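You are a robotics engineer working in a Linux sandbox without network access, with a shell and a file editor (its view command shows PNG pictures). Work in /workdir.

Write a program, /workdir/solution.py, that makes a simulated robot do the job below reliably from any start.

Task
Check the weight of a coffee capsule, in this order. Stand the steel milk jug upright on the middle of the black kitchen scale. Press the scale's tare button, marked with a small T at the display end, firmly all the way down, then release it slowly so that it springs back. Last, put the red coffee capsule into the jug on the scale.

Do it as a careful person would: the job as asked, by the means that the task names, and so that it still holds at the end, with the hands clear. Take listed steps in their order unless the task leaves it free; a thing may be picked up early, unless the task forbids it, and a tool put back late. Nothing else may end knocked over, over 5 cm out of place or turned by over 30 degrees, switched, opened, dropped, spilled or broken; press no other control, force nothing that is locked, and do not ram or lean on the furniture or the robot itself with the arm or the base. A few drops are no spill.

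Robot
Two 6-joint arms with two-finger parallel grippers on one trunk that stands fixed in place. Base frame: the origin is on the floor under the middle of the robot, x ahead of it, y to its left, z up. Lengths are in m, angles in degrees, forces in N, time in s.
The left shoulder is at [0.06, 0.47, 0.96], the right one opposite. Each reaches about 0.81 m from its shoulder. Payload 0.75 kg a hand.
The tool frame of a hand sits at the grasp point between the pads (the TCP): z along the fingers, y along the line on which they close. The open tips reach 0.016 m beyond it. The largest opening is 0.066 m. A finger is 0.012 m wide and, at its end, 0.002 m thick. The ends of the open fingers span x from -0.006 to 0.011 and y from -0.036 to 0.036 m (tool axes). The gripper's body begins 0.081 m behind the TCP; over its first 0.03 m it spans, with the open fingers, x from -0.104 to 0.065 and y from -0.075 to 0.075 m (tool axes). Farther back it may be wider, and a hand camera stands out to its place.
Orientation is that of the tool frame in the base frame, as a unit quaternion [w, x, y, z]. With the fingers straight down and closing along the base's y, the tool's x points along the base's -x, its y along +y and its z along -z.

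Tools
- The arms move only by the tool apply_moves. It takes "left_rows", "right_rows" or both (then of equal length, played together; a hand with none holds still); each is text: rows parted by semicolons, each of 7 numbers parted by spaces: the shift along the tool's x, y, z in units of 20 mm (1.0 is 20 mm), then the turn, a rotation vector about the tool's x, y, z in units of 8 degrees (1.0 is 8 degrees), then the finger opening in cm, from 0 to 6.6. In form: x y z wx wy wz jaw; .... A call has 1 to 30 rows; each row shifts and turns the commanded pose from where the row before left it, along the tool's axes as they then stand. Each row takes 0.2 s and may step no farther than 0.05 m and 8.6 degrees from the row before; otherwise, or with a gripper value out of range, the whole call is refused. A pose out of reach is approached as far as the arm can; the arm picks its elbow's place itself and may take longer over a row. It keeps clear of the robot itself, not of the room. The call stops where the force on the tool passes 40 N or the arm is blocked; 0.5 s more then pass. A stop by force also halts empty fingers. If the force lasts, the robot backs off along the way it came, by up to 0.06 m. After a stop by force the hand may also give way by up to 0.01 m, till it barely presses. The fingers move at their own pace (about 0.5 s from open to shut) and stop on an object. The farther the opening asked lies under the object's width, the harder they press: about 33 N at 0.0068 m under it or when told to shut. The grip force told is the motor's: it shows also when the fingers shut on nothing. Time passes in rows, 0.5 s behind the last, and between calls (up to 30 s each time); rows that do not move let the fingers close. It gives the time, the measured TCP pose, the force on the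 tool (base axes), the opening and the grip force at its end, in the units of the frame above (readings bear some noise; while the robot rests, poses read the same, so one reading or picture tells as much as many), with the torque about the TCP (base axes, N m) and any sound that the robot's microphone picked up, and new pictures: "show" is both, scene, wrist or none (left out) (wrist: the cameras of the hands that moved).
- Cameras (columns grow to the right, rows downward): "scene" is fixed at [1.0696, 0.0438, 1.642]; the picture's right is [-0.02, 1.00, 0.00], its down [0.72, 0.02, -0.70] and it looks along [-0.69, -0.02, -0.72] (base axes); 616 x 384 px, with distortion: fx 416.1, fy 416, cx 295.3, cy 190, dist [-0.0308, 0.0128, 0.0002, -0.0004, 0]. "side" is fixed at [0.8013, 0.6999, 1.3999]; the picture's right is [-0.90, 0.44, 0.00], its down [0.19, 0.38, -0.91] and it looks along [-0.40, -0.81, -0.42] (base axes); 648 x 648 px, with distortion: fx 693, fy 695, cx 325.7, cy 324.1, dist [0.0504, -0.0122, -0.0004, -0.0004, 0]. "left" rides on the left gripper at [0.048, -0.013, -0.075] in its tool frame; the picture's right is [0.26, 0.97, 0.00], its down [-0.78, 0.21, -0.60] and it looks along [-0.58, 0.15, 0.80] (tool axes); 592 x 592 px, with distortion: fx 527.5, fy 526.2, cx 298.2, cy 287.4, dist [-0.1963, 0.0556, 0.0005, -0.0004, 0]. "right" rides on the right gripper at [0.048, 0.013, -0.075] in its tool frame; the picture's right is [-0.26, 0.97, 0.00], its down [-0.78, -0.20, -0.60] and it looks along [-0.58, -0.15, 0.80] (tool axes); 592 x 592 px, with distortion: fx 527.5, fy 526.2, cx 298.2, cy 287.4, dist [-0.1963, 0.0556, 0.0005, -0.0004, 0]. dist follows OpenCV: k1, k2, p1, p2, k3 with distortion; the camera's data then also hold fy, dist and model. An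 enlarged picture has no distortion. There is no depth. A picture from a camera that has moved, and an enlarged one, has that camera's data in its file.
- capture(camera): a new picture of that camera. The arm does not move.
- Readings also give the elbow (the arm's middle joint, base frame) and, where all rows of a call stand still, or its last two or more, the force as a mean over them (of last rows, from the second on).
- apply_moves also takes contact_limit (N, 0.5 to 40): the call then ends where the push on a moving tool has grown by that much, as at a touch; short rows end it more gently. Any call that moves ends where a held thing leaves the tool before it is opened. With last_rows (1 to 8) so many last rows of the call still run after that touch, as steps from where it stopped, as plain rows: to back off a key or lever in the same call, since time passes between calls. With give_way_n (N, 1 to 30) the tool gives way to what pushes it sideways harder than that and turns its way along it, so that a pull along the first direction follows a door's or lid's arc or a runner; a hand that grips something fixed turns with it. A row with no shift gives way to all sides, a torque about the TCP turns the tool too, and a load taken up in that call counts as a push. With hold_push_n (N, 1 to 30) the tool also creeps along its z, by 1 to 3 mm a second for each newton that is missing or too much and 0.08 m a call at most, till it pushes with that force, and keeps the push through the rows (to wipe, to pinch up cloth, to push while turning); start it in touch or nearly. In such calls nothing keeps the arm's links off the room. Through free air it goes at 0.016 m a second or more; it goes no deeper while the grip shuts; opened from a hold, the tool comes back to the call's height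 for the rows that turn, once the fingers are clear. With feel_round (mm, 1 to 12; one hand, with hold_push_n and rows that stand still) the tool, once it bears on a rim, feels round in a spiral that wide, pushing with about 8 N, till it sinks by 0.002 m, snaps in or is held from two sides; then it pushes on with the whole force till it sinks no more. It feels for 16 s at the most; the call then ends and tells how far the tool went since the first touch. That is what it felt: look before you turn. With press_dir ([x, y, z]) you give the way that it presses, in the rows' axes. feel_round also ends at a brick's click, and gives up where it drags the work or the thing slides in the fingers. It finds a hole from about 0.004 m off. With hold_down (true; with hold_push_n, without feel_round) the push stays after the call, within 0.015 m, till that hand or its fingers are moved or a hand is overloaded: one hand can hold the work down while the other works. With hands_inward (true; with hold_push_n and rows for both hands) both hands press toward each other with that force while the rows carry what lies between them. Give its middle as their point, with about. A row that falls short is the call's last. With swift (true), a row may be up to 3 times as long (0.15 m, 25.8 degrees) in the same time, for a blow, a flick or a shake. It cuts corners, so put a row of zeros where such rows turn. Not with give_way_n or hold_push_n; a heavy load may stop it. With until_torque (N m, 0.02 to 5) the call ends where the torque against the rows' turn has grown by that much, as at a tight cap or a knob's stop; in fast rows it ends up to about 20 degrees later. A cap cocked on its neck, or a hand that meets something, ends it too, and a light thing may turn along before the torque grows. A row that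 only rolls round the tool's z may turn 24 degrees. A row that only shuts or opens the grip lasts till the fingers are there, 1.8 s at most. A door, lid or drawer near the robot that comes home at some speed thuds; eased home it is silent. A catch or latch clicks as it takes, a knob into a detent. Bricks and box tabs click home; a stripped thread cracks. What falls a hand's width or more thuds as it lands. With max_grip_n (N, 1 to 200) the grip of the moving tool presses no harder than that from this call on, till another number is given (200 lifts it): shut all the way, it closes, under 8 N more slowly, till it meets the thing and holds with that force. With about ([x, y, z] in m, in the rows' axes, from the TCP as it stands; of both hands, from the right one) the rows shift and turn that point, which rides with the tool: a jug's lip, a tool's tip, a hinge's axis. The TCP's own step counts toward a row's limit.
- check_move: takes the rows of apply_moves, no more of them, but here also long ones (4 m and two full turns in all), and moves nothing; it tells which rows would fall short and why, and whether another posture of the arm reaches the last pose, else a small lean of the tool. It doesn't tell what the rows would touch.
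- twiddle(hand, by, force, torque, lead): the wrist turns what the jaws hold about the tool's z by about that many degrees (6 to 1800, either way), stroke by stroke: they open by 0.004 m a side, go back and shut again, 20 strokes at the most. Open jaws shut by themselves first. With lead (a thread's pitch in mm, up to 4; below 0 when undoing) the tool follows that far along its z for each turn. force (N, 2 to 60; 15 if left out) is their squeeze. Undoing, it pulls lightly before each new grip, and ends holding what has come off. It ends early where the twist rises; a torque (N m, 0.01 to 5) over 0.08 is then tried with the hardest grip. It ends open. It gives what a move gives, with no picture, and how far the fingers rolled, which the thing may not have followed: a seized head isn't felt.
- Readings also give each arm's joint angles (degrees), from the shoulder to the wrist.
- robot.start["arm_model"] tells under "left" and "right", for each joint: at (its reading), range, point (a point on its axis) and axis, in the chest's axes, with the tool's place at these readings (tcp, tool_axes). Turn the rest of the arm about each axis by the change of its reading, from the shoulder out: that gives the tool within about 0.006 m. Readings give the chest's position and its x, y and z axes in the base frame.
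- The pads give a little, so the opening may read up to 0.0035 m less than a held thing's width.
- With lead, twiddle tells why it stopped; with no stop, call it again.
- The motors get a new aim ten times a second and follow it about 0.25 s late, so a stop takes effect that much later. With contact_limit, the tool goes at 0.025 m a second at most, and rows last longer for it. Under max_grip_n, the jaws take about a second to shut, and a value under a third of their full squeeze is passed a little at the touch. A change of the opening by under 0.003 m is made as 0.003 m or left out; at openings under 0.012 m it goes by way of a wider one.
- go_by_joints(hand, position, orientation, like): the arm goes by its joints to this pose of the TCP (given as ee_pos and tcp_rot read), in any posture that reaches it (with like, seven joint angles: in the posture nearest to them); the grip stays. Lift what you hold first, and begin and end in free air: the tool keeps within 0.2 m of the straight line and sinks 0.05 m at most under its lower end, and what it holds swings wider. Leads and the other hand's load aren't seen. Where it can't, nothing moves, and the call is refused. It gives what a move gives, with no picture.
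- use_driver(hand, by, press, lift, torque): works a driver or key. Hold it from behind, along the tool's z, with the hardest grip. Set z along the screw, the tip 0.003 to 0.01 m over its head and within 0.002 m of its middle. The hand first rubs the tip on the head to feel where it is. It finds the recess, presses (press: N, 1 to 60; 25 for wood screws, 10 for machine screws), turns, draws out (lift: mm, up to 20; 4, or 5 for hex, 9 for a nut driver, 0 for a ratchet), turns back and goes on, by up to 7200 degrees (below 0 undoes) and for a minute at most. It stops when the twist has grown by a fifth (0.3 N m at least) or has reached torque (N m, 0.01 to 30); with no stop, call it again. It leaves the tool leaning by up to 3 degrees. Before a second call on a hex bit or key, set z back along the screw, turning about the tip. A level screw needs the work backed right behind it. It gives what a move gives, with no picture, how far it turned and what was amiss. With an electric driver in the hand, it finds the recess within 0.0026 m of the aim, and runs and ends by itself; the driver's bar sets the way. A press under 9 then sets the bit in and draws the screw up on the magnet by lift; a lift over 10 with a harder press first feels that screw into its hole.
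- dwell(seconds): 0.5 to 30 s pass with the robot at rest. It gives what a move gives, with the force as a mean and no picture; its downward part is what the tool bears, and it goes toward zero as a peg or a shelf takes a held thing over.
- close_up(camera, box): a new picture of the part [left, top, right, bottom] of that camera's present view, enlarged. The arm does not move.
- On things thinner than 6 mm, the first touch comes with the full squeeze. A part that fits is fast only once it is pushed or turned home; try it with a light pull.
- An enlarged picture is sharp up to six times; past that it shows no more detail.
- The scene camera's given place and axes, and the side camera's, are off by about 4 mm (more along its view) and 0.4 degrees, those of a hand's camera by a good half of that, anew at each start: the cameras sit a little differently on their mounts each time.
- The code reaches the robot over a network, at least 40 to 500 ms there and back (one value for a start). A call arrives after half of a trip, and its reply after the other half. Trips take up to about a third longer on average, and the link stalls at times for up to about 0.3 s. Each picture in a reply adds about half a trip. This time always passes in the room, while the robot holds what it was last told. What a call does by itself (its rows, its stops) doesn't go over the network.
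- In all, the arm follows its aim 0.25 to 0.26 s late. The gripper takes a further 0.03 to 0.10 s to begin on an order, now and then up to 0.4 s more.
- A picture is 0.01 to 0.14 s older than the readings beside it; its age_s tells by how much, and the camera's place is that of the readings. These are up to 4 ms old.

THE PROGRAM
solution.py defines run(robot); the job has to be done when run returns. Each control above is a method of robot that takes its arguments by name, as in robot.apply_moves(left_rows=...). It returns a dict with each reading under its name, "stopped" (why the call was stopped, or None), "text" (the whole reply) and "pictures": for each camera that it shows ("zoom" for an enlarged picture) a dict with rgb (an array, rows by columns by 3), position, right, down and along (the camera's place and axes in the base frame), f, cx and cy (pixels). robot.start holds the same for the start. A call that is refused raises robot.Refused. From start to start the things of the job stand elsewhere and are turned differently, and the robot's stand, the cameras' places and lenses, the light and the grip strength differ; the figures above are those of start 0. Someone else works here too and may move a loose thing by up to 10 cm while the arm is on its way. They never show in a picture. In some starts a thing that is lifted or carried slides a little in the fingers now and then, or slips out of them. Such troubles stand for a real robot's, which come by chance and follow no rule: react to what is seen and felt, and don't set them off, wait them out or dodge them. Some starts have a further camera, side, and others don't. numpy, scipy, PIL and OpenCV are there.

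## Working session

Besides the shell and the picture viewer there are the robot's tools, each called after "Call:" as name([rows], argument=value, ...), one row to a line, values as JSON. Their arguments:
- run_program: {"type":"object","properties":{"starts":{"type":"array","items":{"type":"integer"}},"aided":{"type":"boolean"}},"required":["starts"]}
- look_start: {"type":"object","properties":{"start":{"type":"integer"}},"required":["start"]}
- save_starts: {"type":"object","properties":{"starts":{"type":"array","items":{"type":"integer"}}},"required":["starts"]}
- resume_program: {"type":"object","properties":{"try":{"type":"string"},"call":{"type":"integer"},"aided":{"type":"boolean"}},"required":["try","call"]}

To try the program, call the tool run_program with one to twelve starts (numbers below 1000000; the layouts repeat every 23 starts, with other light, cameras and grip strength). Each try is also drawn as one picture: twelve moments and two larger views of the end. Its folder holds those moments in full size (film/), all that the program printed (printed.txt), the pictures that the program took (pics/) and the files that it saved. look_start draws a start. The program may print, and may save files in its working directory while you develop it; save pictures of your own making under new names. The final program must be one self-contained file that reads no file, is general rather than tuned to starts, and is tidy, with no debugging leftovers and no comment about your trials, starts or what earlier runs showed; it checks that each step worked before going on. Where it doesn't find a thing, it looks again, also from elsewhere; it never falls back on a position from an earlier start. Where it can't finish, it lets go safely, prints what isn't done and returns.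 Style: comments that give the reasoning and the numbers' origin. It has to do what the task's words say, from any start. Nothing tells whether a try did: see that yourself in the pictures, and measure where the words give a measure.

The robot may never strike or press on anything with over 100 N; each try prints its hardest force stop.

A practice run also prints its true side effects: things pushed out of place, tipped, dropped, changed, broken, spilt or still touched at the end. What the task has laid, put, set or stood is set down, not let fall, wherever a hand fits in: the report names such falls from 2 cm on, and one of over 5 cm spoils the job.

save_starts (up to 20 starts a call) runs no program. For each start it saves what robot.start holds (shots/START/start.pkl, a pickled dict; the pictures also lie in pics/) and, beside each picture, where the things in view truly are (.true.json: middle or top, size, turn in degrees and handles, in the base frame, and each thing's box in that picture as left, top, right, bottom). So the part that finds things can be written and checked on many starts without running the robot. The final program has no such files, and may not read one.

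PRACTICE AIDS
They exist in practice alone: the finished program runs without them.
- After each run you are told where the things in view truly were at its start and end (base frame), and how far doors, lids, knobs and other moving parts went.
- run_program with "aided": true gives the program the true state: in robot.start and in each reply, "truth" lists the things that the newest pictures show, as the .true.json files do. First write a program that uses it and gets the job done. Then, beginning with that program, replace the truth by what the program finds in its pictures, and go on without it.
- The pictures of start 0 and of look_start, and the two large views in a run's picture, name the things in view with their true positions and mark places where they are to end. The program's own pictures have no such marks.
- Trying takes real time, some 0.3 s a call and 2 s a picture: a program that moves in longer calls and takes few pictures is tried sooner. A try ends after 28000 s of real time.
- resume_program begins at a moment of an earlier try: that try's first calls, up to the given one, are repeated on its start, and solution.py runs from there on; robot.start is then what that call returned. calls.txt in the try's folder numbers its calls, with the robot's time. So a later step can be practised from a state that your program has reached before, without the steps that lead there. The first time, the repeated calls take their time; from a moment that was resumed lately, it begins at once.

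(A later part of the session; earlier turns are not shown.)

```bash
cd /workdir && ls && ls dev && wc -l src/*.py dev/src_028/*.py && diff -r src dev/src_028 | head -200
```

```text
debug.txt
dev
pics
runs
shots
solution.py
src
start0
a_direct.py
a_pinch.py
a_rim.py
a_watch.py
base.py
bias.py
build.sh
conf.py
dbg.py
disp.py
drop.py
err.pkl
err.py
err2.py
err3.py
err4.py
fing0.py
fing1.py
fric.py
fric2.py
geo.py
jugset.pkl
kin.py
lay.py
lib0.py
lying.py
m0.png
m1.png
mkset.py
mont.py
o1.txt
o2.txt
p1.py
p2.py
press.py
r_fing.py
r_fing2.py
r_fing3.py
r_jug.py
r_lean.py
r_lying.py
r_scale.py
rect.py
reg.py
rim0.py
rs.py
shots
sol.py
solution_013.py
src_023
src_028
src_old1
src_old2
stiff.py
sum.sh
summ.py
summ2.py
t1.py
t2.py
tv.py
v_jug.py
vis0.py
x1.py
x2.py
x3.py
   149 src/10_geometry.py
   112 src/20_arm.py
   346 src/30_vision.py
   253 src/40_belief.py
   187 src/50_station.py
   191 src/55_looker.py
   194 src/60_planner.py
   253 src/70_job.py
   148 dev/src_028/10_geometry.py
   112 dev/src_028/20_arm.py
   311 dev/src_028/30_vision.py
   242 dev/src_028/40_belief.py
   187 dev/src_028/50_station.py
   191 dev/src_028/55_looker.py
   194 dev/src_028/60_planner.py
   253 dev/src_028/70_job.py
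  3323 total
diff -r src/10_geometry.py dev/src_028/10_geometry.py
14d13
< from functools import partial
diff -r src/30_vision.py dev/src_028/30_vision.py
53c53,55
< def jug_rim():
---
> def jug_outline(eye):
>     """The steel outside mirrors the table and hardly shows. The mouth and the top of the
>     handle mirror the room and show no colour."""
56,61c58,60
<     return loop_edge("rim", radius[:, None] * np.c_[np.cos(angle), np.sin(angle)], JUG_HEIGHT)
< 
< 
< def handle_edges(eye, x, z):
<     """Both sides of the handle's tube, along these points of its middle line."""
<     middle = np.c_[x, 0 * x, z]
---
>     edges = [loop_edge("rim", radius[:, None] * np.c_[np.cos(angle), np.sin(angle)], JUG_HEIGHT)]
>     x = np.linspace(0.044, 0.063, 7)
>     middle = np.c_[x, 0 * x, np.interp(x, *HANDLE[:5].T)]
65,95c64,65
<     return [("handle", middle + out * HANDLE_RADIUS, tangents, out) for out in (across, -across)]
< 
< 
< def jug_outline(eye):
<     """The steel outside mirrors the table and hardly shows. The mouth and the top of the
<     handle mirror the room and show no colour."""
<     x = np.linspace(0.044, 0.063, 7)
<     return [jug_rim(), *handle_edges(eye, x, np.interp(x, *HANDLE[:5].T))]
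< 
< 
< def lying_jug_outline(roll, eye):
<     """On its side, turned by `roll` about its axis, the jug's ends show as far round as its
<     wall mirrors the room; the rim shows whole if the mouth faces the eye."""
<     up, edges = np.array([np.sin(roll), np.cos(roll), 0]), []
<     foot = loop_edge("to wood", rings([(JUG_FOOT, 0)], 90)[:, :2], 0.0)
<     for (cue, points, tangents, normals), end in (jug_rim(), 1), (foot, -1):
<         if end > 0 and eye[Z] > JUG_HEIGHT + 0.2 * norm(eye):
<             edges.append((cue, points, tangents, normals))
<             continue
<         normals = normals / norm(normals)[:, None]
<         facing = ((eye - points) * normals).sum(axis=1, keepdims=True)
<         shows = (facing[:, 0] > 0) & ((points - eye + 2 * facing * normals) @ up > 0)
<         edges.append(("handle", points[shows], tangents[shows], 0 * points[shows] + (0, 0, end)))
<     # The handle shows where the sight line passes by the body.
<     x, z = (np.interp(np.linspace(1, 7, 19), range(8), line) for line in HANDLE.T)
<     for cue, points, *directions in handle_edges(eye, x, z):
<         sight = (eye - points)[:, :2] / norm((eye - points)[:, :2])[:, None]
<         nearest = points[:, :2] - sight * np.minimum((points[:, :2] * sight).sum(axis=1), 0)[:, None]
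<         shows = norm(nearest) > JUG_FOOT + 0.003
<         edges.append((cue, points[shows], *(d[shows] for d in directions)))
<     return edges
---
>     return edges + [("handle", middle + out * HANDLE_RADIUS, tangents, out)
>                     for out in (across, -across)]
140c110
< OUTLINE_HEIGHT = {"scale": SCALE_TOP, "jug": JUG_HEIGHT, "capsule": 0.012, "lying jug": 0.062}
---
> OUTLINE_HEIGHT = {"scale": SCALE_TOP, "jug": JUG_HEIGHT, "capsule": 0.012}
278,279c248
<         cell, rim = {"scale": (0.004, 37), "jug": (0.0025, 28), "capsule": (0.003, 10),
<                      "lying jug": (0.004, 20)}[name]
---
>         cell, rim = {"scale": (0.004, 37), "jug": (0.0025, 28), "capsule": (0.003, 10)}[name]
290,293d258
<         if name == "lying jug":             # a grey patch some 6 cm across, with wood round it
<             grey = (sample(self.wood, pixels) < 0.25) * seen
<             scores = cv2.GaussianBlur(grey, (0, 0), 5) - 1.3 * cv2.GaussianBlur(grey, (0, 0), 10)
<             return grid[inner], scores[inner], np.zeros((size, size))
diff -r src/40_belief.py dev/src_028/40_belief.py
24,25d23
<     # On its side, the first tilt is a right angle, the second is its heading and the yaw its roll.
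<     LYING = np.r_[0.03, 0.03, 3 * DEG, 0.001, 0, 20 * DEG]
126c124
<         if self.found[name] is jug_outline:
---
>         if name == "jug":
174,182d171
< 
<     def lying_jugs(self, spot):
<         """The places and outlines of a jug that lies on its side with its middle about a spot.
<         It rolls till its handle touches the table, 29 degrees under the level of its axis."""
<         for heading, roll in zip(*combinations(np.arange(0, 360, 15), (-29, 209))):
<             for back in JUG_HEIGHT / 2 + np.array([0, 0.012]):
<                 foot = spot[:2] - back * np.array([np.cos(heading), np.sin(heading)])
<                 yield (np.r_[foot, roll, JUG_FOOT, np.pi / 2, heading + np.pi / 2], self.LYING,
<                        partial(lying_jug_outline, roll))
```

```bash
cd /workdir && rm -rf dev/src_lying && cp -r src dev/src_lying && cp dev/src_028/* src/ && cat dev/build.sh && dev/build.sh && wc solution.py && sed -n 1,420p solution.py
```

```text
#!/bin/bash
# usage: build.sh [appendix files...]
cd /workdir; cat src/[0-9]*.py > dev/sol.py; cat dev/sol.py "$@" > solution.py
 1638 10538 85099 solution.py
"""Checks a coffee capsule's weight: stands the milk jug on the middle of the scale, tares the
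scale, and puts the capsule into the jug.

The fixed cameras find the things. A hand's own camera then looks again from close by, since the
hands lie degrees off their readings; one filter (Belief) holds the things' places together with
those errors. The next step is always chosen from what was last seen and felt (Job.step), so a
thing that has been moved or has slipped out is sought again and its step is done anew.

The shoulders stand far apart and neither arm reaches the whole worktop. The arm nearer the
scale does the work there; the other first brings over what that one cannot reach.
"""

import copy

import cv2
import numpy as np
from scipy.spatial.transform import Rotation

DEG = np.pi / 180
X, Y, Z = 0, 1, 2


class Trouble(Exception):
    """A step that cannot be done; its text tells why."""


# ---------------------------------------------------------------- poses
# Poses are 4x4 matrices, in metres and radians. Most helpers also take stacks of them.

def shift(x=0.0, y=0.0, z=0.0):
    pose = np.tile(np.eye(4), np.broadcast(x, y, z).shape + (1, 1))
    pose[..., X, 3], pose[..., Y, 3], pose[..., Z, 3] = x, y, z
    return pose


def turn(axis, angle):
    pose = np.tile(np.eye(4), np.shape(angle) + (1, 1))
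    i, j = (axis + 1) % 3, (axis + 2) % 3
    pose[..., i, i] = pose[..., j, j] = np.cos(angle)
    pose[..., j, i], pose[..., i, j] = np.sin(angle), -np.sin(angle)
    return pose


def pose_of(position, rotation):
    pose = shift(*position)
    pose[:3, :3] = rotation.as_matrix()
    return pose


def from_step(step):
    """The pose for a shift and a rotation vector."""
    return pose_of(step[:3], Rotation.from_rotvec(step[3:]))


def step_between(a, b):
    """The shift and rotation vector, in a's axes, that lead from pose a to pose b."""
    pose = np.linalg.inv(a) @ b
    return np.r_[pose[:3, 3], Rotation.from_matrix(pose[:3, :3]).as_rotvec()]


def place(pose, points):
    """Points given in the frame of a pose, in the frame that the pose is given in."""
    return points @ np.swapaxes(pose[..., :3, :3], -1, -2) + pose[..., None, :3, 3]


def norm(vectors):
    return np.linalg.norm(vectors, axis=-1)


def wrap(angle):
    return (angle + np.pi) % (2 * np.pi) - np.pi


def bearing(vector):
    return np.arctan2(vector[..., Y], vector[..., X])


def combinations(*degrees):
    """Every combination of these lists of angles, as one flat array in radians for each."""
    return [angles.ravel() * DEG for angles in np.meshgrid(*degrees)]


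# ---------------------------------------------------------------- the arms' build
# Lengths and ranges follow robot.start["arm_model"]. Joints here are: waist, rise of the
# upper arm, bend of the elbow, forearm roll, wrist pitch and wrist roll.

SHOULDER = {"left": np.array([0.06, 0.47, 0.96]), "right": np.array([0.06, -0.47, 0.96])}
RISE, BEND = 1, 2
UPPER_ARM, FOREARM, HAND_LENGTH = 0.3058, 0.300, 0.200
# The ranges are cut by about 4 degrees to leave room for corrections. Elbow and wrist pitch
# stay farther from straight, where the arm would lose a direction of motion.
LOWEST = np.array([-150, 12, 15, -150, 10, -171]) * DEG
HIGHEST = np.array([150, 150, 150, 150, 122, 171]) * DEG
FLANGE_TO_TOOL = shift(HAND_LENGTH) @ turn(Y, 90 * DEG)


def forward(side, joints):
    """The tool's pose at these joint angles."""
    waist, rise, bend, roll, pitch, spin = np.moveaxis(joints, -1, 0)
    return (shift(*SHOULDER[side]) @ turn(Z, waist) @ turn(Y, -rise) @ shift(UPPER_ARM)
            @ turn(Y, bend) @ shift(FOREARM) @ turn(X, roll) @ turn(Y, pitch) @ turn(X, spin)
            @ FLANGE_TO_TOOL)


def inverse(side, tool):
    """The elbow-up joint angles for a tool pose. Out of reach, the bend comes out below 0."""
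    flange = tool @ np.linalg.inv(FLANGE_TO_TOOL)
    wrist = flange[..., :3, 3] - SHOULDER[side]
    cosine = (norm(wrist) ** 2 - UPPER_ARM ** 2 - FOREARM ** 2) / (2 * UPPER_ARM * FOREARM)
    bend = np.arccos(np.clip(cosine, -1, 1)) - np.maximum(cosine - 1, 0)
    rise = np.arcsin(wrist[..., Z] / norm(wrist)) + np.arctan2(
        FOREARM * np.sin(bend), UPPER_ARM + FOREARM * np.cos(bend))
    waist = bearing(wrist)
    rest = turn(Y, rise - bend) @ turn(Z, -waist) @ flange
    return np.stack([waist, rise, bend, np.arctan2(rest[..., Y, X], -rest[..., Z, X]),
                     np.arccos(np.clip(rest[..., X, X], -1, 1)),
                     np.arctan2(rest[..., X, Y], rest[..., X, Z])], axis=-1)


def leeway(joints):
    """How far the tightest joint is from the end of its range; below 0 if beyond it."""
    return np.minimum(joints - LOWEST, HIGHEST - joints).min(axis=-1)


# A fingertip as its own camera shows it, in tool axes: it ends at z = 15.2 mm and spans
# x = -1.2 to 8.1 mm. Toward the palm the finger widens by these slopes, to -x and +x,
# and its inner and outer faces draw away from the other finger.
TIP_Z, TIP_BACK, TIP_FRONT, TIP_THICKNESS = 0.0152, -0.0012, 0.0081, 0.0025
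SLOPE_BACK, SLOPE_FRONT, SLOPE_INNER, SLOPE_OUTER = 0.357, 0.21, 0.096, 0.418
TIPS = shift((TIP_BACK + TIP_FRONT) / 2, 0, TIP_Z)
WIDE_OPEN = 0.066


def finger_corners(opening, side, back):
    """The four corners of a finger's cross-section, `back` metres behind its tip."""
    back = np.asarray(back, float)
    xs = TIP_BACK - SLOPE_BACK * back, TIP_FRONT + SLOPE_FRONT * back
    ys = 0.0003 + SLOPE_INNER * back, TIP_THICKNESS + SLOPE_OUTER * back
    return np.array([np.stack([x, side * (opening / 2 + y), TIP_Z - back], axis=-1)
                     for x in xs for y in ys])


def hand_at(point, heading, lean, roll=0.0):
    """The tool pose with the middle of the fingertips at a point. The fingers point down,
    and forward along `heading` by `lean`; without roll the hand's camera is underneath."""
    point = np.asarray(point, float)
    return (shift(point[..., X], point[..., Y], point[..., Z]) @ turn(Z, heading)
            @ turn(Y, np.pi - np.asarray(lean)) @ turn(Z, roll) @ np.linalg.inv(TIPS))


# ---------------------------------------------------------------- moving an arm

# A moving joint trails its aim by its friction, and shoulder and elbow also sag. These are
# the measured means; each arm learns what differs from them as it moves.
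FRICTION = np.array([0.22, 1.1, 0.62, 0.35, 0.35, 0.35]) * DEG


def sag(joints):
    upper, fore = np.cos(joints[RISE]), np.cos(joints[RISE] - joints[BEND])
    return np.array([0, 0.25 - 1.11 * upper - 1.17 * fore, 0.5, 0, 0, 0]) * DEG


# In N m a radian, from the friction above and what it reads as. Elbow and wrist count double,
# since their friction bears a part of any load.
STIFFNESS = np.array([200, 200, 400, 100, 100, 100])


def pushing_down(side, joints, force):
    """The aims at which fingertips that are held up at these joint angles push down with
    `force`. Each joint leads by the torque on it, so that the tips do not skid."""
    raised = (forward(side, joints + 1e-6 * np.eye(6)) - forward(side, joints)) @ TIPS
    return joints - force * raised[:, Z, 3] / 1e-6 / STIFFNESS


class Arm:
    """Drives one arm through joint angles, so that its readings come to rest at them."""

    def __init__(self, robot, side):
        self.robot, self.side = robot, side
        self.heard = ""                     # the sounds of its moves, since last cleared
        self.read(robot.start)
        self.jaw = WIDE_OPEN
        self.aim = self.tool                # the commanded pose, which rows go on from
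        self.lead_range = np.array([-FRICTION, FRICTION])
        start = View(side, robot.start["pictures"][side])
        self.mount = np.linalg.inv(self.tool) @ start.pose

    def read(self, reply):
        w, x, y, z = reply[f"{self.side}_tcp_rot"]
        self.tool = pose_of(reply[f"{self.side}_ee_pos"], Rotation.from_quat([x, y, z, w]))
        self.joints = inverse(self.side, self.tool)
        self.posture = [float(angle) for angle in reply[f"{self.side}_joint angles"]]
        self.opening = reply[f"{self.side}_opening"]
        self.heard += str(reply.get("heard") or "")

    def go_by_joints(self, tool):
        """Moves in free air and leaves the commanded pose known for certain."""
        x, y, z, w = Rotation.from_matrix(tool[:3, :3]).as_quat().tolist()
        try:
            reply = self.robot.go_by_joints(hand=self.side, position=tool[:3, 3].tolist(),
                                            orientation=[w, x, y, z], like=self.posture)
        except self.robot.Refused:
            return
        self.read(reply)
        self.aim = self.tool if reply["stopped"] else tool

    def play(self, aims, pace, **options):
        """Commands these joint angles in turn, at `pace` metres a row at most.
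        Gives the reason if the arm was stopped."""
        rows, poses = [], [self.aim]
        last = inverse(self.side, self.aim)
        for aim in aims:
            # Steps stay a little under the 8.6 degrees that a row may turn.
            ends = forward(self.side, np.linspace(last, aim, 9))
            steps = np.array([step_between(a, b) for a, b in zip(ends, ends[1:])])
            count = len(steps) * max(norm(steps[:, :3]).max() / pace,
                                     norm(steps[:, 3:]).max() / (7 * DEG))
            poses.extend(forward(self.side, np.linspace(last, aim, int(count) + 2)[1:]))
            last = aim
        for a, b in zip(poses, poses[1:]):
            row = step_between(a, b) / np.repeat([0.02, 8 * DEG], 3)
            rows.append(" ".join(f"{value:.5f}" for value in [*row, self.jaw * 100]))
        for first in range(0, len(rows), 30):
            batch = rows[first:first + 30]
            reply = self.robot.apply_moves(**{f"{self.side}_rows": ";".join(batch)}, **options)
            self.read(reply)
            self.aim = poses[first + len(batch)]
            if reply["stopped"]:
                # A stop leaves the commanded pose unsure by a centimetre. A small move by the
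                # joints, 2 degrees up, sets it anew and clears whatever was touched.
                self.aim = self.tool
                self.go_by_joints(forward(self.side, self.joints + 2 * DEG * np.eye(6)[RISE]))
                return reply["stopped"]
        return None

    def follow(self, path, pace=0.03, learn=True):
        """Moves through a list of joint angles. Gives the reason if the arm was stopped."""
        at, aims = self.joints, []
        lead = inverse(self.side, self.aim) - at + sag(at)
        for joints in path:
            # A joint that turns back must have its aim swung through the friction first.
            # The factor 20 has that done within the first 0.1 degrees.
            swung = np.clip(lead + 20 * (joints - at), *self.lead_range)
            if np.any(abs(swung - lead) > FRICTION) and abs(joints - at).max() > 3 * DEG:
                aims.append(at - sag(at) + swung)
            at, lead = joints, swung
            aims.append(at - sag(at) + lead)
        stopped = self.play(aims, pace)
        if learn and not stopped:
            # Half of the miss is taken as lasting, since it also holds noise; part of that
            # is taken to hold for the other direction as well, as a load's sag does.
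            miss = np.clip(at - self.joints, -DEG, DEG)
            sliding = np.isclose(lead, self.lead_range)
            self.lead_range += miss * (0.5 * sliding + 0.2 * sliding[::-1])
            self.lead_range[1] = np.maximum(self.lead_range[1], self.lead_range[0] + FRICTION / 2)
        return stopped

    def set_jaw(self, opening, force=200):
        self.jaw = opening
        self.play([inverse(self.side, self.aim)], 0.03, max_grip_n=force)


# ---------------------------------------------------------------- the things' shapes
# Measured in enlarged pictures. A thing's frame sits under its middle, on what it stands on.

SCALE_HALF, SCALE_CORNER, SCALE_TOP, SCALE_GLASS = (0.11, 0.085), 0.02, 0.018, 0.004
# The scale's x runs away from the display end. The pan is the part beyond the display.
DISPLAY, DISPLAY_HALF = (-0.0868, 0.0), (0.012, 0.030)
BUTTON, PAN = np.array([-0.0865, -0.055, 0.021]), np.array([0.018, 0.0, SCALE_TOP])
# The jug's x runs toward its handle, a bent tube whose middle line is given as (x, z).
JUG_HEIGHT, JUG_RIM, JUG_FOOT = 0.091, 0.037, 0.039
HANDLE = np.array([(38, 80), (44, 83.5), (52, 85), (60, 82), (66, 75), (70, 60), (69, 45),
                   (63, 30)]) / 1000
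HANDLE_RADIUS = 0.0042
# The capsule's flange and cup as (radius, height).
CAPSULE_FLANGE = np.array([(18.5, 0), (18.5, 1)]) / 1000
CAPSULE_CUP = np.array([(15, 1), (14.4, 6), (13.7, 11), (12.9, 16), (12, 21), (7, 26)]) / 1000


def rings(profile, count=36):
    """Points on a round body, given as (radius, height) pairs."""
    angle = np.linspace(0, 2 * np.pi, count, endpoint=False)
    return np.concatenate([np.c_[r * np.cos(angle), r * np.sin(angle), np.full(count, z)]
                           for r, z in profile])


def rounded_box(half, corner, spacing):
    """A rectangle's outline with round corners: points (x, y), counterclockwise."""
    angle = np.linspace(0, 2 * np.pi, 401)
    ray = np.c_[np.cos(angle), np.sin(angle)]
    line = np.sign(ray) * (np.array(half) - corner) + corner * ray
    run = np.r_[0, np.cumsum(norm(np.diff(line, axis=0)))]
    spots = np.arange(0, run[-1], spacing)
    return np.c_[np.interp(spots, run, line[:, X]), np.interp(spots, run, line[:, Y])]


# An outline is a list of edges, each (cue, points, tangents, outward directions). The cue
# names what changes in a picture on crossing the edge outward; see View.edge_strength.

def loop_edge(cue, line, height):
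    points = np.c_[line, np.full(len(line), height)]
    tangents = np.roll(points, -1, axis=0) - np.roll(points, 1, axis=0)
    return cue, points, tangents, np.cross(tangents, [0, 0, 1])


def scale_outline(eye):
    body = loop_edge("to wood", rounded_box(SCALE_HALF, SCALE_CORNER, 0.006), SCALE_TOP)
    # On the near side the glass shows its edge, so the outline runs along its underside.
    body[1][((eye - body[1]) * body[3]).sum(axis=1) > 0, Z] -= SCALE_GLASS
    return [body, loop_edge("to dark", rounded_box(DISPLAY_HALF, 1e-4, 0.004) + DISPLAY, SCALE_TOP)]


def jug_outline(eye):
    """The steel outside mirrors the table and hardly shows. The mouth and the top of the
    handle mirror the room and show no colour."""
    angle = np.linspace(-np.pi, np.pi, 90, endpoint=False)
    radius = JUG_RIM + 0.0093 * np.exp(-(wrap(angle - np.pi) / (17.5 * DEG)) ** 2)   # the spout
    edges = [loop_edge("rim", radius[:, None] * np.c_[np.cos(angle), np.sin(angle)], JUG_HEIGHT)]
    x = np.linspace(0.044, 0.063, 7)
    middle = np.c_[x, 0 * x, np.interp(x, *HANDLE[:5].T)]
    tangents = np.gradient(middle, axis=0)
    across = np.cross(tangents, eye - middle)
    across /= norm(across)[:, None]
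    return edges + [("handle", middle + out * HANDLE_RADIUS, tangents, out)
                    for out in (across, -across)]


def capsule_outline(eye, attitude=np.eye(4)):
    """The parts of the flange's and the cup's outlines that the other does not cover."""
    sight = -eye / norm(eye)
    right = np.cross(sight, [0.01, 0, 1])
    axes = np.array([right, np.cross(sight, right)]) / norm(right)
    hulls = []
    for profile in CAPSULE_FLANGE, CAPSULE_CUP:
        points = place(attitude, rings(profile))
        seen = np.float32(1000 * (points - eye) @ axes.T / ((points - eye) @ sight)[:, None])
        order = cv2.convexHull(seen, returnPoints=False).ravel()
        hulls.append((points[order], seen[order]))
    edges = []
    for (points, seen), (_, other) in zip(hulls, hulls[::-1]):
        free = [cv2.pointPolygonTest(other, tuple(spot), False) < 0 for spot in seen]
        tangents = np.roll(points, -1, axis=0) - np.roll(points, 1, axis=0)
        edges.append(("from red", points[free], tangents[free], (points - points.mean(0))[free]))
    return edges


def lying_capsule_outline(eye):
    """On the edges of flange and cup, the axis dips by 17.6 degrees toward x and the cup's
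    middle is 13.8 mm up."""
    return capsule_outline(eye, shift(z=0.0138) @ turn(Y, 107.6 * DEG) @ shift(z=-0.013))


def upturned_capsule_outline(eye):
    return capsule_outline(eye, shift(z=CAPSULE_CUP[-1, 1]) @ turn(Y, np.pi))


def fingers_outline(opening):
    """Each finger's two edges and its tip, as the hand's camera sees them."""
    edges = []
    for side in 1, -1:
        corners = finger_corners(opening, side, np.linspace(0.003, 0.035, 12))
        tip = finger_corners(opening, side, 0.0)
        for line, out in ((corners[3], (1, 0, 0)), (corners[0], (0, -side, 0)),
                          (np.linspace(tip[0], tip[2], 6)[1:-1], (0, -side, 0.3))):
            edges.append(("finger", line, np.gradient(line, axis=0), np.tile(out, (len(line), 1))))
    return edges


OUTLINE = {"scale": scale_outline, "jug": jug_outline, "capsule": capsule_outline}
OUTLINE_HEIGHT = {"scale": SCALE_TOP, "jug": JUG_HEIGHT, "capsule": 0.012}


# ---------------------------------------------------------------- pictures

def sample(image, spots):
    return cv2.remap(image, np.float32(spots), None, cv2.INTER_LINEAR)


class View:
    """A picture, freed of distortion, in three measures that the light hardly changes."""

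    PAD = 40                                # pixels, for the corners that straightening moves out

    def __init__(self, camera, picture):
        self.camera = camera
        axes = np.c_[picture["right"], picture["down"], picture["along"]]
        self.pose = pose_of(picture["position"], Rotation.from_matrix(axes))
        rgb = np.float32(picture["rgb"])
        f, cx, cy = picture["f"], picture["cx"], picture["cy"]
        pad = self.PAD
        self.focal, self.centre = f, np.array([cx + pad, cy + pad])
        maps = cv2.initUndistortRectifyMap(
            np.array([[f, 0, cx], [0, picture.get("fy", f), cy], [0, 0, 1]]),
            np.array(picture.get("dist", [0] * 5), float), None,
            np.array([[f, 0, cx + pad], [0, f, cy + pad], [0, 0, 1]]),
            (rgb.shape[1] + 2 * pad, rgb.shape[0] + 2 * pad), cv2.CV_32FC2)[0]
        self.visible = cv2.erode(sample(np.ones(rgb.shape[:2], np.float32), maps), np.ones((7, 7)))
        self.rgb = cv2.GaussianBlur(sample(rgb, maps), (0, 0), 0.8)
        red, green, blue = np.moveaxis(self.rgb, -1, 0)
        # Measures for edges are linear in the colours, so that blur does not move an edge, and
        # are scaled by the brightest spot near by. The 60 keeps dark grain from counting.
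        near = cv2.GaussianBlur(cv2.dilate(red + green, np.ones((11, 11))), (0, 0), 2) + 60
        self.yellow = 1.3 * (red - blue) / near
        self.unred = 1.5 * (green - 0.3 * red) / near
        self.light = 0.6 * (red + green + blue) / near
        # Thin bright lines, as a steel edge draws on any ground. Wood has little blue.
        line = cv2.morphologyEx(blue, cv2.MORPH_TOPHAT, np.ones((7, 7)))
        self.glint = line / (cv2.blur(blue, (15, 15)) + 60)
        # Wood comes to about 0.45 in `wood` and grey things to 0.1; the capsule comes to 0.5
        # in `red` and wood to 0.1.
        self.wood = (red - blue) / (red + blue + 60)
        self.red = (red - green) / (red + green + 60)
        wooden = green[self.wood > 0.3]
        level = np.median(wooden) if wooden.size else 255
        self.white, self.shade = np.float32(blue > 0.9 * level), green / level

    def project(self, points):
        """Pixels of points in the camera's frame; those behind it land far outside."""
        return self.focal * points[..., :2] / np.maximum(points[..., 2:], 1e-4) + self.centre
```

```bash
cd /workdir && sed -n 421,830p solution.py
```

```text
    def cover(self, points, margin):
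        """A mask of what a convex body, given in the camera's frame, covers."""
        mask = np.zeros_like(self.visible)
        if points[:, Z].max() > 0.01:
            hull = cv2.convexHull(np.int32(self.project(points[points[:, Z] > 0.01])))
            cv2.fillConvexPoly(mask, hull, 1)
            cv2.polylines(mask, [hull], True, 1, 2 * margin)
        return mask

    def hide(self, points, margin):
        self.visible = self.visible * (1 - self.cover(points, margin))

    def edge_strength(self, cue, lines):
        """The step over two pixels along lines of pixels that cross an edge outward."""
        def step(image):
            values = sample(image, lines)
            return values[:, 2:] - values[:, :-2]
        # Steel shows by its lack of colour, or less surely by its brightness. A finger's faces
        # differ too little in `shade` to be taken for its outline.
        return {"to wood": lambda: step(self.yellow),
                "to dark": lambda: -step(self.light),
                "from red": lambda: step(self.unred),
                "finger": lambda: 0.3 * step(self.shade),
                "handle": lambda: np.maximum(step(self.yellow), -0.4 * step(self.light)),
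                "rim": lambda: np.maximum(step(self.yellow), 0.4 * np.maximum(
                    abs(step(self.light)), sample(self.glint, lines)[:, 1:-1]))}[cue]()

    def find_edges(self, pose, edges, reach):
        """Looks for an outline up to `reach` pixels from where `pose` puts it. Gives, for the
        points found: the point, the edge's normal and its pixel; and the number in view."""
        found, in_view = [], 0
        offsets = np.arange(-reach - 1, reach + 2)
        for cue, points, tangents, outward in edges:
            if len(points) == 0:
                continue
            spots = self.project(place(pose, points))
            along, out = (self.project(place(pose, points + 1e-3 * d)) - spots
                          for d in (tangents, outward))
            normals = along[:, ::-1] * (1, -1) / (norm(along)[:, None] + 1e-12)
            normals *= np.sign((normals * out).sum(axis=1))[:, None]
            lines = spots[:, None] + offsets[:, None] * normals[:, None]
            seen = sample(self.visible, lines).min(axis=1) > 0.5
            strength = self.edge_strength(cue, lines)
            # Of two edges alike, the nearer is taken; a parabola places it between pixels.
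            weighted = strength * (1 - 0.4 * abs(offsets[1:-1]) / reach)
            best = np.clip(weighted.argmax(axis=1), 1, 2 * reach - 1)
            a, b, c = (strength[np.arange(len(best)), best + k] for k in (-1, 0, 1))
            offset = best - reach + np.clip((a - c) / np.minimum(2 * (a + c) - 4 * b, -1e-6), -1, 1)
            good = seen & (b > 0.04)        # wood grain and picture noise stay under this
            found.append((points[good], normals[good], (spots + offset[:, None] * normals)[good]))
            in_view += seen.sum()
        return *(np.concatenate(part) for part in zip(*found)), in_view

    def fit(self, outline, guess, spread, start, reach):
        """Fits a thing's pose in the camera's frame to its outline. The fit begins at `start`
        and is drawn toward `guess` as far as the covariance `spread` says. Gives the step from
        the guess, the picture's information about it, the share of the outline in view that
        fits, and the share that is in view."""
        step, prior = step_between(guess, start), np.linalg.inv(spread)
        millimetre = self.focal * 0.001 / norm(start[:3, 3])       # in pixels
        tolerance = max(1.0, 0.5 * millimetre)
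        for width in np.geomspace(max(reach * 1000 * millimetre, 3), 2 * tolerance + 1, 4):
            pose = guess @ from_step(step)
            edges = outline(np.linalg.inv(pose)[:3, 3])
            points, normals, pixels, in_view = self.find_edges(pose, edges, round(width))
            if len(points) < 8:
                return step, np.zeros((6, 6)), 0.0, 0.0

            def misses(step):
                seen = self.project(place(guess @ from_step(step), points))
                return ((seen - pixels) * normals).sum(axis=1)

            for scale in np.geomspace(max(width / 2, tolerance), max(width / 5, tolerance), 4):
                miss = misses(step)
                slopes = np.array([misses(step + 1e-6 * d) - miss for d in np.eye(6)]).T / 1e-6
                # Outliers fade out. Neighbours err alike, so four count as one.
                weights = 1 / (1 + (miss / scale) ** 2) ** 2 / (4 * scale ** 2)
                information = slopes.T @ (weights[:, None] * slopes)
                step = step - np.linalg.solve(information + prior,
                                              slopes.T @ (weights * miss) + prior @ step)
        support = (abs(misses(step)) < tolerance).sum() / in_view
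        return step, information, support, in_view / sum(len(edge[1]) for edge in edges)

    def search(self, name, camera, centre, span):
        """Seeks a thing in a bird's-eye map of the plane of its outline, `span` metres to each
        side of `centre`. Gives the map's points, their scores and the best yaw at each."""
        # The map's cells are as coarse as the thing allows; its rim holds a whole outline.
        cell, rim = {"scale": (0.004, 37), "jug": (0.0025, 28), "capsule": (0.003, 10)}[name]
        size, inner = 2 * round(span / cell) + 1, np.s_[rim:-rim, rim:-rim]
        axis = (np.arange(size + 2 * rim) - size // 2 - rim) * cell
        grid = np.stack(np.broadcast_arrays(axis, axis[:, None], 0.0), axis=-1) + centre
        pixels = self.project(place(np.linalg.inv(camera), grid))
        seen = cv2.erode(sample(self.visible, pixels), np.ones((5, 5)))
        if name == "capsule":
            redness = np.clip(sample(self.red, pixels) / 0.15 - 1.3, 0, 1) * seen
            # Averaged over the capsule's size, knots in the wood stay under 0.15.
            scores = cv2.GaussianBlur(redness, (0, 0), 4)[inner] - 0.15
            return grid[inner], scores, np.zeros((size, size))

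        def slope(image):
            # Slopes are capped, so that a long faint edge outweighs a short strong one.
            both = np.array(np.gradient(cv2.GaussianBlur(sample(image, pixels), (0, 0), 1.1)))
            return both[::-1] * seen / np.maximum(np.hypot(*both), 0.04)

        to_wood, to_dark = slope(self.wood), -slope(self.light)
        glint = sample(cv2.dilate(self.glint, np.ones((3, 3))), pixels)
        glint = np.minimum(cv2.GaussianBlur(glint, (0, 0), 0.7) / 0.25, 1) * seen
        yaws = np.arange(0, 360, 5 if name == "scale" else 10) * DEG
        scores = np.zeros((len(yaws), size, size), np.float32)
        for cue, points, _, outward in OUTLINE[name](np.array([0, 0, 1.0])):
            cells = np.int32(np.round(place(turn(Z, yaws), points[::2]) / cell)) + rim
            outs = place(turn(Z, yaws), (outward / norm(outward)[:, None])[::2]).tolist()
            for score, spots, directions in zip(scores, cells, outs):
                for (column, row, _), (x, y, _) in zip(spots, directions):
                    at = np.s_[row:row + size, column:column + size]
                    wood, dark = (x * way[X][at] + y * way[Y][at] for way in (to_wood, to_dark))
                    if cue == "rim":
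                        score += np.maximum(np.maximum(wood, 0.6 * abs(dark)), glint[at])
                    elif cue == "handle":
                        score += np.maximum(wood, 0.8 * dark)
                    else:
                        score += dark if cue == "to dark" else wood
        best = scores.max(axis=0)
        if name == "jug":                   # unlike a saucer or a cup, it is not white inside
            best *= cv2.blur(sample(self.white, pixels), (21, 21))[inner] < 0.6
        return grid[inner], best, yaws[scores.argmax(axis=0)]

    def read_display(self, scale):
        """What a scale at this pose shows: "zero", "weight", or None if it can't be read."""
        cell = 0.0003
        right, up = np.meshgrid(np.arange(-0.027, 0.027, cell), np.arange(0.0105, -0.0105, -cell))
        pixels = self.project(place(scale, np.stack(np.broadcast_arrays(
            DISPLAY[X] + up, DISPLAY[Y] - right, SCALE_TOP), axis=-1)))
        if sample(self.visible, pixels).min() < 0.5:
            return None
        # Closing over 4 mm takes the strokes out and leaves the ground with its glare.
        face = sample(self.rgb[..., 1], pixels)
        ground = cv2.morphologyEx(face, cv2.MORPH_CLOSE, np.ones((15, 15)))
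        depth = 1 - face / (ground + 1)
        ink = np.uint8(depth > max(0.5 * np.percentile(depth, 98), 0.1))
        boxes = sorted((left, top, width, height) for left, top, width, height, _
                       in cv2.connectedComponentsWithStats(ink)[2][1:] if height * cell > 0.007)
        # The text is a number and "g", set in the middle; if not, glare has wiped out a part.
        if len(boxes) < 2:
            return None
        (left, top, width, height), (last_left, _, last_width, _) = boxes[0], boxes[-1]
        if abs(right[0, (left + last_left + last_width) // 2]) > 0.003:
            return None
        # Of the single digits, only a 0 has no stroke across its middle.
        hollow = not ink[top + height // 3:top + 2 * height // 3, left + width // 2].any()
        return "zero" if len(boxes) == 2 and hollow else "weight"


# ---------------------------------------------------------------- what is where

class Belief:
    """A Kalman filter over the things' places and over what is wrong with the readings.

    The hands lie degrees off their readings, but mostly by a steady error in each joint. So
    every sighting corrects those errors along with the thing's place, and a hand's own last
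    look decides where it stands against the thing that it is about to touch."""

    # Joint errors and a shift of the arm: these give the "2 to 6 degrees" of the robot's data.
    ARM = np.r_[np.array([0.8, 0.8, 0.8, 2.2, 2.2, 2.2]) * DEG, [0.002] * 3]
    # How much of that changes with posture, between two looks.
    DRIFT = np.r_[np.array([0.04, 0.06, 0.06, 0.15, 0.15, 0.15]) * DEG, [0.0004] * 3]
    FIXED_CAMERA = np.r_[0.004, 0.004, 0.008, [0.4 * DEG] * 3]     # from the robot's data
    HAND_CAMERA = 0.65 * FIXED_CAMERA
    # What one sighting errs by, however sharp the picture: the shapes are not exact.
    SIGHTING = np.r_[[0.0006] * 3, 0.8 * DEG, 0.8 * DEG, 0.3 * DEG]
    # A thing's place is x, y, yaw, its foot's height over the table, and two tilts. When first
    # found, it rests flat, or after a fall perhaps askew on the edge of something 2 cm high.
    FLAT = np.r_[0.03, 0.03, 20 * DEG, 0, 0, 0]
    ASKEW = np.r_[0.03, 0.03, 20 * DEG, 0.008, 10 * DEG, 10 * DEG]

    def __init__(self):
        # The worktop is first taken to lie 6 cm under the shoulders, give or take 2 cm.
        spreads = {"table": [0.02], "scale": self.FLAT, "jug": self.FLAT, "capsule": self.FLAT,
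                   "scene camera": self.FIXED_CAMERA, "side camera": self.FIXED_CAMERA}
        for side in SHOULDER:
            spreads.update({side: self.ARM, f"{side} camera": self.HAND_CAMERA})
        ends = np.cumsum([len(spread) for spread in spreads.values()])
        self.part = {name: np.arange(end - len(spreads[name]), end)
                     for name, end in zip(spreads, ends)}
        self.cover = np.diag(np.concatenate(list(spreads.values())) ** 2)
        self.state = np.zeros(ends[-1])
        self.state[self.part["table"]] = SHOULDER["left"][Z] - 0.06
        self.found = {}                     # the things found, each with its outline as it rests

    def __getitem__(self, name):
        return self.state[self.part[name]]

    @property
    def table(self):
        return self["table"][0]

    def thing(self, name):
        x, y, yaw, height, *tilt = self[name]
        return shift(x, y, self.table + height) @ turn(X, tilt[X]) @ turn(Y, tilt[Y]) @ turn(Z, yaw)

    def on_scale(self, name):
        """Whether a thing rests flat on the scale."""
        return abs(self[name][3] - SCALE_TOP) < 0.005 and norm(self[name][4:]) < 5 * DEG

    def tool(self, side, joints):
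        """Where the tool truly is at these readings."""
        return shift(*self[side][6:]) @ forward(side, joints + self[side][:6])

    def joints(self, side, tool):
        """The readings at which the tool is truly at this pose."""
        return inverse(side, shift(*-self[side][6:]) @ tool) - self[side][:6]

    def camera(self, view):
        pose = view.pose
        if view.camera in SHOULDER:
            pose = self.tool(view.camera, inverse(view.camera, view.tool)) @ view.mount
        return pose @ from_step(self[f"{view.camera} camera"])

    def in_view(self, view, name):
        """A thing's pose in a camera's frame."""
        return np.linalg.inv(self.camera(view)) @ self.thing(name)

    def drift(self, side):
        self.cover[self.part[side], self.part[side]] += self.DRIFT ** 2

    def put(self, name, spot, spread, outline):
        """Forgets a thing's place and takes this one for it; tilts that are left out are 0."""
        part = self.part[name]
        self.state[part], self.found[name] = np.pad(spot, (0, 6 - len(spot))), outline
        self.cover[part, :] = self.cover[:, part] = 0
        self.cover[part, part] = np.square(spread)

    def expect(self, pose_now):
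        """A pose that depends on the state, its slopes by the state, and its covariance."""
        state, pose, slopes = self.state, pose_now(), []
        for nudge in 1e-6 * np.eye(len(state)):
            self.state = state + nudge
            slopes.append(step_between(pose, pose_now()) / 1e-6)
        self.state, slopes = state, np.array(slopes).T
        return pose, slopes, slopes @ self.cover @ slopes.T

    def correct(self, slopes, spread, step, information):
        """The Kalman update, in a form that lets a picture tell nothing about some direction."""
        link = self.cover @ slopes.T
        self.state = self.state + link @ np.linalg.solve(spread, step)
        self.cover -= link @ np.linalg.solve(information @ spread + np.eye(6), information) @ link.T
        self.cover = (self.cover + self.cover.T) / 2

    def see_fingers(self, view, opening):
        """Finds how a hand's camera sits against its fingers. Tells whether they showed."""
        guess, slopes, spread = self.expect(lambda: np.linalg.inv(
            view.mount @ from_step(self[f"{view.camera} camera"])))
        spread += np.diag(self.SIGHTING / 10) ** 2
        # The fingers are so near that they may show 40 pixels off: too far for a single fit.
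        starts = shift(*np.reshape(np.meshgrid(*np.outer((4, 4, 6), (-1, 0, 1)) / 1000), (3, -1)))
        step, information, support, _ = max(
            (view.fit(lambda eye: fingers_outline(opening), guess, spread, start @ guess, 0.003)
             for start in starts), key=lambda fit: fit[2])
        if support > 0.75:                  # a wrong match gets one finger right, so about 0.5
            self.correct(slopes, spread, step, information)
        return support > 0.75

    def sighting(self, view, name, start=None, least_share=0.45):
        """Fits a thing's outline near its believed place, or refines a fit from `start`. Gives
        the share of the outline that fits (0 if too little shows or the pose is implausible),
        the pose and the update."""
        guess, slopes, spread = self.expect(lambda: self.in_view(view, name))
        spread += np.diag(self.SIGHTING) ** 2
        start, reach = (guess, 0.008) if start is None else (start, 0.002)
        step, information, support, share = view.fit(self.found[name], guess, spread, start, reach)
        # 25 is passed by chance once in 3000 times, with six degrees of freedom.
        if share < least_share or step @ np.linalg.solve(spread, step) > 25:
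            support = 0.0
        found = guess @ from_step(step)
        if name == "jug":
            # Unlike a saucer or a cup, it is not white inside. Seen flatter than 15 degrees,
            # its rim would match any straight edge.
            inside = view.project(place(found, rings([(0.85 * JUG_RIM, JUG_HEIGHT)])))
            eye = np.linalg.inv(found)[:3, 3] - (0, 0, JUG_HEIGHT)
            support *= sample(view.white, inside[None]).mean() < 0.6
            support *= eye[Z] > np.sin(15 * DEG) * norm(eye)
        return support, found, (slopes, spread, step, information)

    def candidates(self, view, name, centre, span, count):
        """The likeliest places of a thing within `span` of `centre`, on the table or on the
        scale, each as (x, y, yaw, height)."""
        camera, layers = self.camera(view), []
        for height in 0.0, SCALE_TOP:
            plane = np.r_[centre[:2], self.table + height + OUTLINE_HEIGHT[name]]
            grid, scores, yaws = view.search(name, camera, plane, span)
            # Seen flatter than 25 degrees, any round thing might pass for it.
            eye = camera[:3, 3] - grid
            scores = scores * (eye[..., Z] > np.sin(25 * DEG) * norm(eye))
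            on_scale = np.zeros(scores.shape, bool)
            if name != "scale" and "scale" in self.found:
                local = place(np.linalg.inv(self.thing("scale")), grid)
                on_scale = np.all(abs(local[..., :2]) < SCALE_HALF, axis=-1)
            layers.append((scores * (on_scale == (height > 0)), yaws))
            if not on_scale.any():
                break
        scores, yaws = np.swapaxes(layers, 0, 1)
        if name == "scale" and name in self.found:
            # Only the display tells its ends apart, and may be hidden: it keeps its way round.
            yaws = self[name][2] + wrap(2 * (yaws - self[name][2])) / 2
        spots = []
        while len(spots) < count and scores.max() > 0:
            level, row, column = np.unravel_index(scores.argmax(), scores.shape)
            spots.append(np.r_[grid[row, column, :2], yaws[level, row, column], level * SCALE_TOP])
            scores[:, norm(grid - grid[row, column]) < 0.03] = 0
        return spots

    def leaning_jugs(self, view, spot):
        """The places of a jug that has fallen with its foot on the edge of something and shows
        its mouth where an upright one at `spot` would. On an edge 2 cm high it leans by 15 to
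        30 degrees, and its mouth is then 98 mm up, whichever it is."""
        eye = self.camera(view)[:3, 3] - (0, 0, self.table)
        sight = np.r_[spot[:2], spot[3] + JUG_HEIGHT] - eye
        mouth = eye + sight * (0.098 - eye[Z]) / sight[Z]
        for way, lean in zip(*combinations(np.arange(0, 360, 30), (16, 26))):
            x, y = np.cos(way), np.sin(way)
            foot = mouth[:2] - JUG_HEIGHT * np.sin(lean) * np.array([x, y])
            yield np.r_[foot, spot[2], JUG_FOOT * np.sin(lean), -lean * y, lean * x]

    def guesses(self, name, handicap, spot, spread):
        """The other ways that a thing may rest about a spot: slid along, turned otherwise, or
        fallen. Each has a handicap, since a fit with more freedom matches more by chance."""
        if name == "scale":                 # seen at a slant, the search may get only one end right
            for slide in np.outer((-0.02, -0.01, 0.01, 0.02), (np.cos(spot[2]), np.sin(spot[2]))):
                for yaw in [0] if name in self.found else [0, np.pi]:
                    yield 0.0, spot + (*slide, yaw, 0), self.FLAT, scale_outline
        if name == "jug":
            for yaw in np.arange(15, 360, 15) * DEG:
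                yield handicap, spot + yaw * np.eye(len(spot))[2], spread, jug_outline
        if name == "capsule":
            askew = np.r_[spot[:3], SCALE_TOP / 2]
            yield 0.12, askew, self.ASKEW, capsule_outline
            yield 0.05, spot, self.FLAT, upturned_capsule_outline
            for yaw in np.arange(0, 360, 45) * DEG:
                yield 0.05, spot + (0, 0, yaw, 0), self.FLAT, lying_capsule_outline
                yield 0.15, askew + (0, 0, yaw, 0), self.ASKEW, lying_capsule_outline

    def seek(self, view, name, centre, span):
        """The best fit of a thing within `span` of `centre`, wherever it was believed to be:
        its score, the pose, the update, and the arguments of `put` that these go with."""
        def attempt(handicap, *guess):
            trial = copy.deepcopy(self)
            trial.put(name, *guess)
            support, found, update = trial.sighting(view, name)
            return support - handicap, found, update, guess

        def best_of(fits):
            return max(fits, key=lambda fit: fit[0], default=[0.0] * 4)

        def refined(handicap, fit):
            if not 0.22 < fit[0] < 0.85:    # hopeless, or beyond doubt
                return fit
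            guesses = self.guesses(name, handicap, *fit[3][:2])
            return best_of([fit] + [attempt(*guess) for guess in guesses])

        spots = self.candidates(view, name, centre, span, 4)
        best = refined(0.0, best_of(attempt(0.0, spot, self.FLAT, OUTLINE[name]) for spot in spots))
        if name == "jug" and spots and best[0] < 0.65:
            askew = refined(0.12, best_of(attempt(0.12, leaning, self.ASKEW, jug_outline)
                                          for spot in spots
                                          for leaning in self.leaning_jugs(view, spot)))
            # A fit that has come back to within 10 degrees of upright only hides other errors.
            if (self.camera(view) @ askew[1])[Z, Z] < np.cos(10 * DEG):
                return best_of([best, askew])
        return best

    def see(self, view, name, centre, span):
        """Seeks a thing within `span` of the point `centre` and takes in what the picture
        tells. Gives "there", "moved", or None if it is not found.
        True outlines fit by 0.6 to 0.95, chance ones by under 0.5."""
        known, kept = name in self.found, 0.0
        if known:
            kept, _, same = self.sighting(view, name, least_share=0.25)
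        # The scale's long sides alone make up 0.65, so more is asked of it before it is sure.
        sure = kept > (0.85 if name == "scale" else 0.65)
        support, found, update, guess = [0] * 4 if sure else self.seek(view, name, centre, span)
        if known and support > kept:
            # The thing may only seem out of place because the camera is not where it is read.
            again, _, better = self.sighting(view, name, found)
            if again > kept:
                kept, same = again, better
        if kept > max(support - 0.1, 0.55):
            self.correct(*same)
            return "there"
        if support < 0.55:
            return None
        self.put(name, *guess)
        self.correct(*update)
        return "moved"


# ---------------------------------------------------------------- keeping clear

def hand_points(opening):
    """Points on the hand's surface, in tool axes: fingers, the bar that they slide on, the
    housings that stand out to either side of it, and the wrist."""
    back = np.r_[np.arange(0, 0.033, 0.004), 0.05, 0.07]
    fingers = [finger_corners(opening, side, back).reshape(-1, 3) for side in (1, -1)]
    body = [(x, y, z) for x in (-0.035, 0, 0.035) for y in np.linspace(-0.075, 0.075, 7)
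            for z in (-0.081, -0.111)]
    body += [(x, y, z) for y in (-0.024, 0.024) for x, z in (
        (0.056, -0.069), (0.068, -0.085), (-0.07, -0.083), (-0.104, -0.096), (-0.104, -0.12),
        (0.04, -0.15), (-0.04, -0.15), (0.04, -0.2), (-0.04, -0.2))]
    return np.concatenate(fingers + [body])
```

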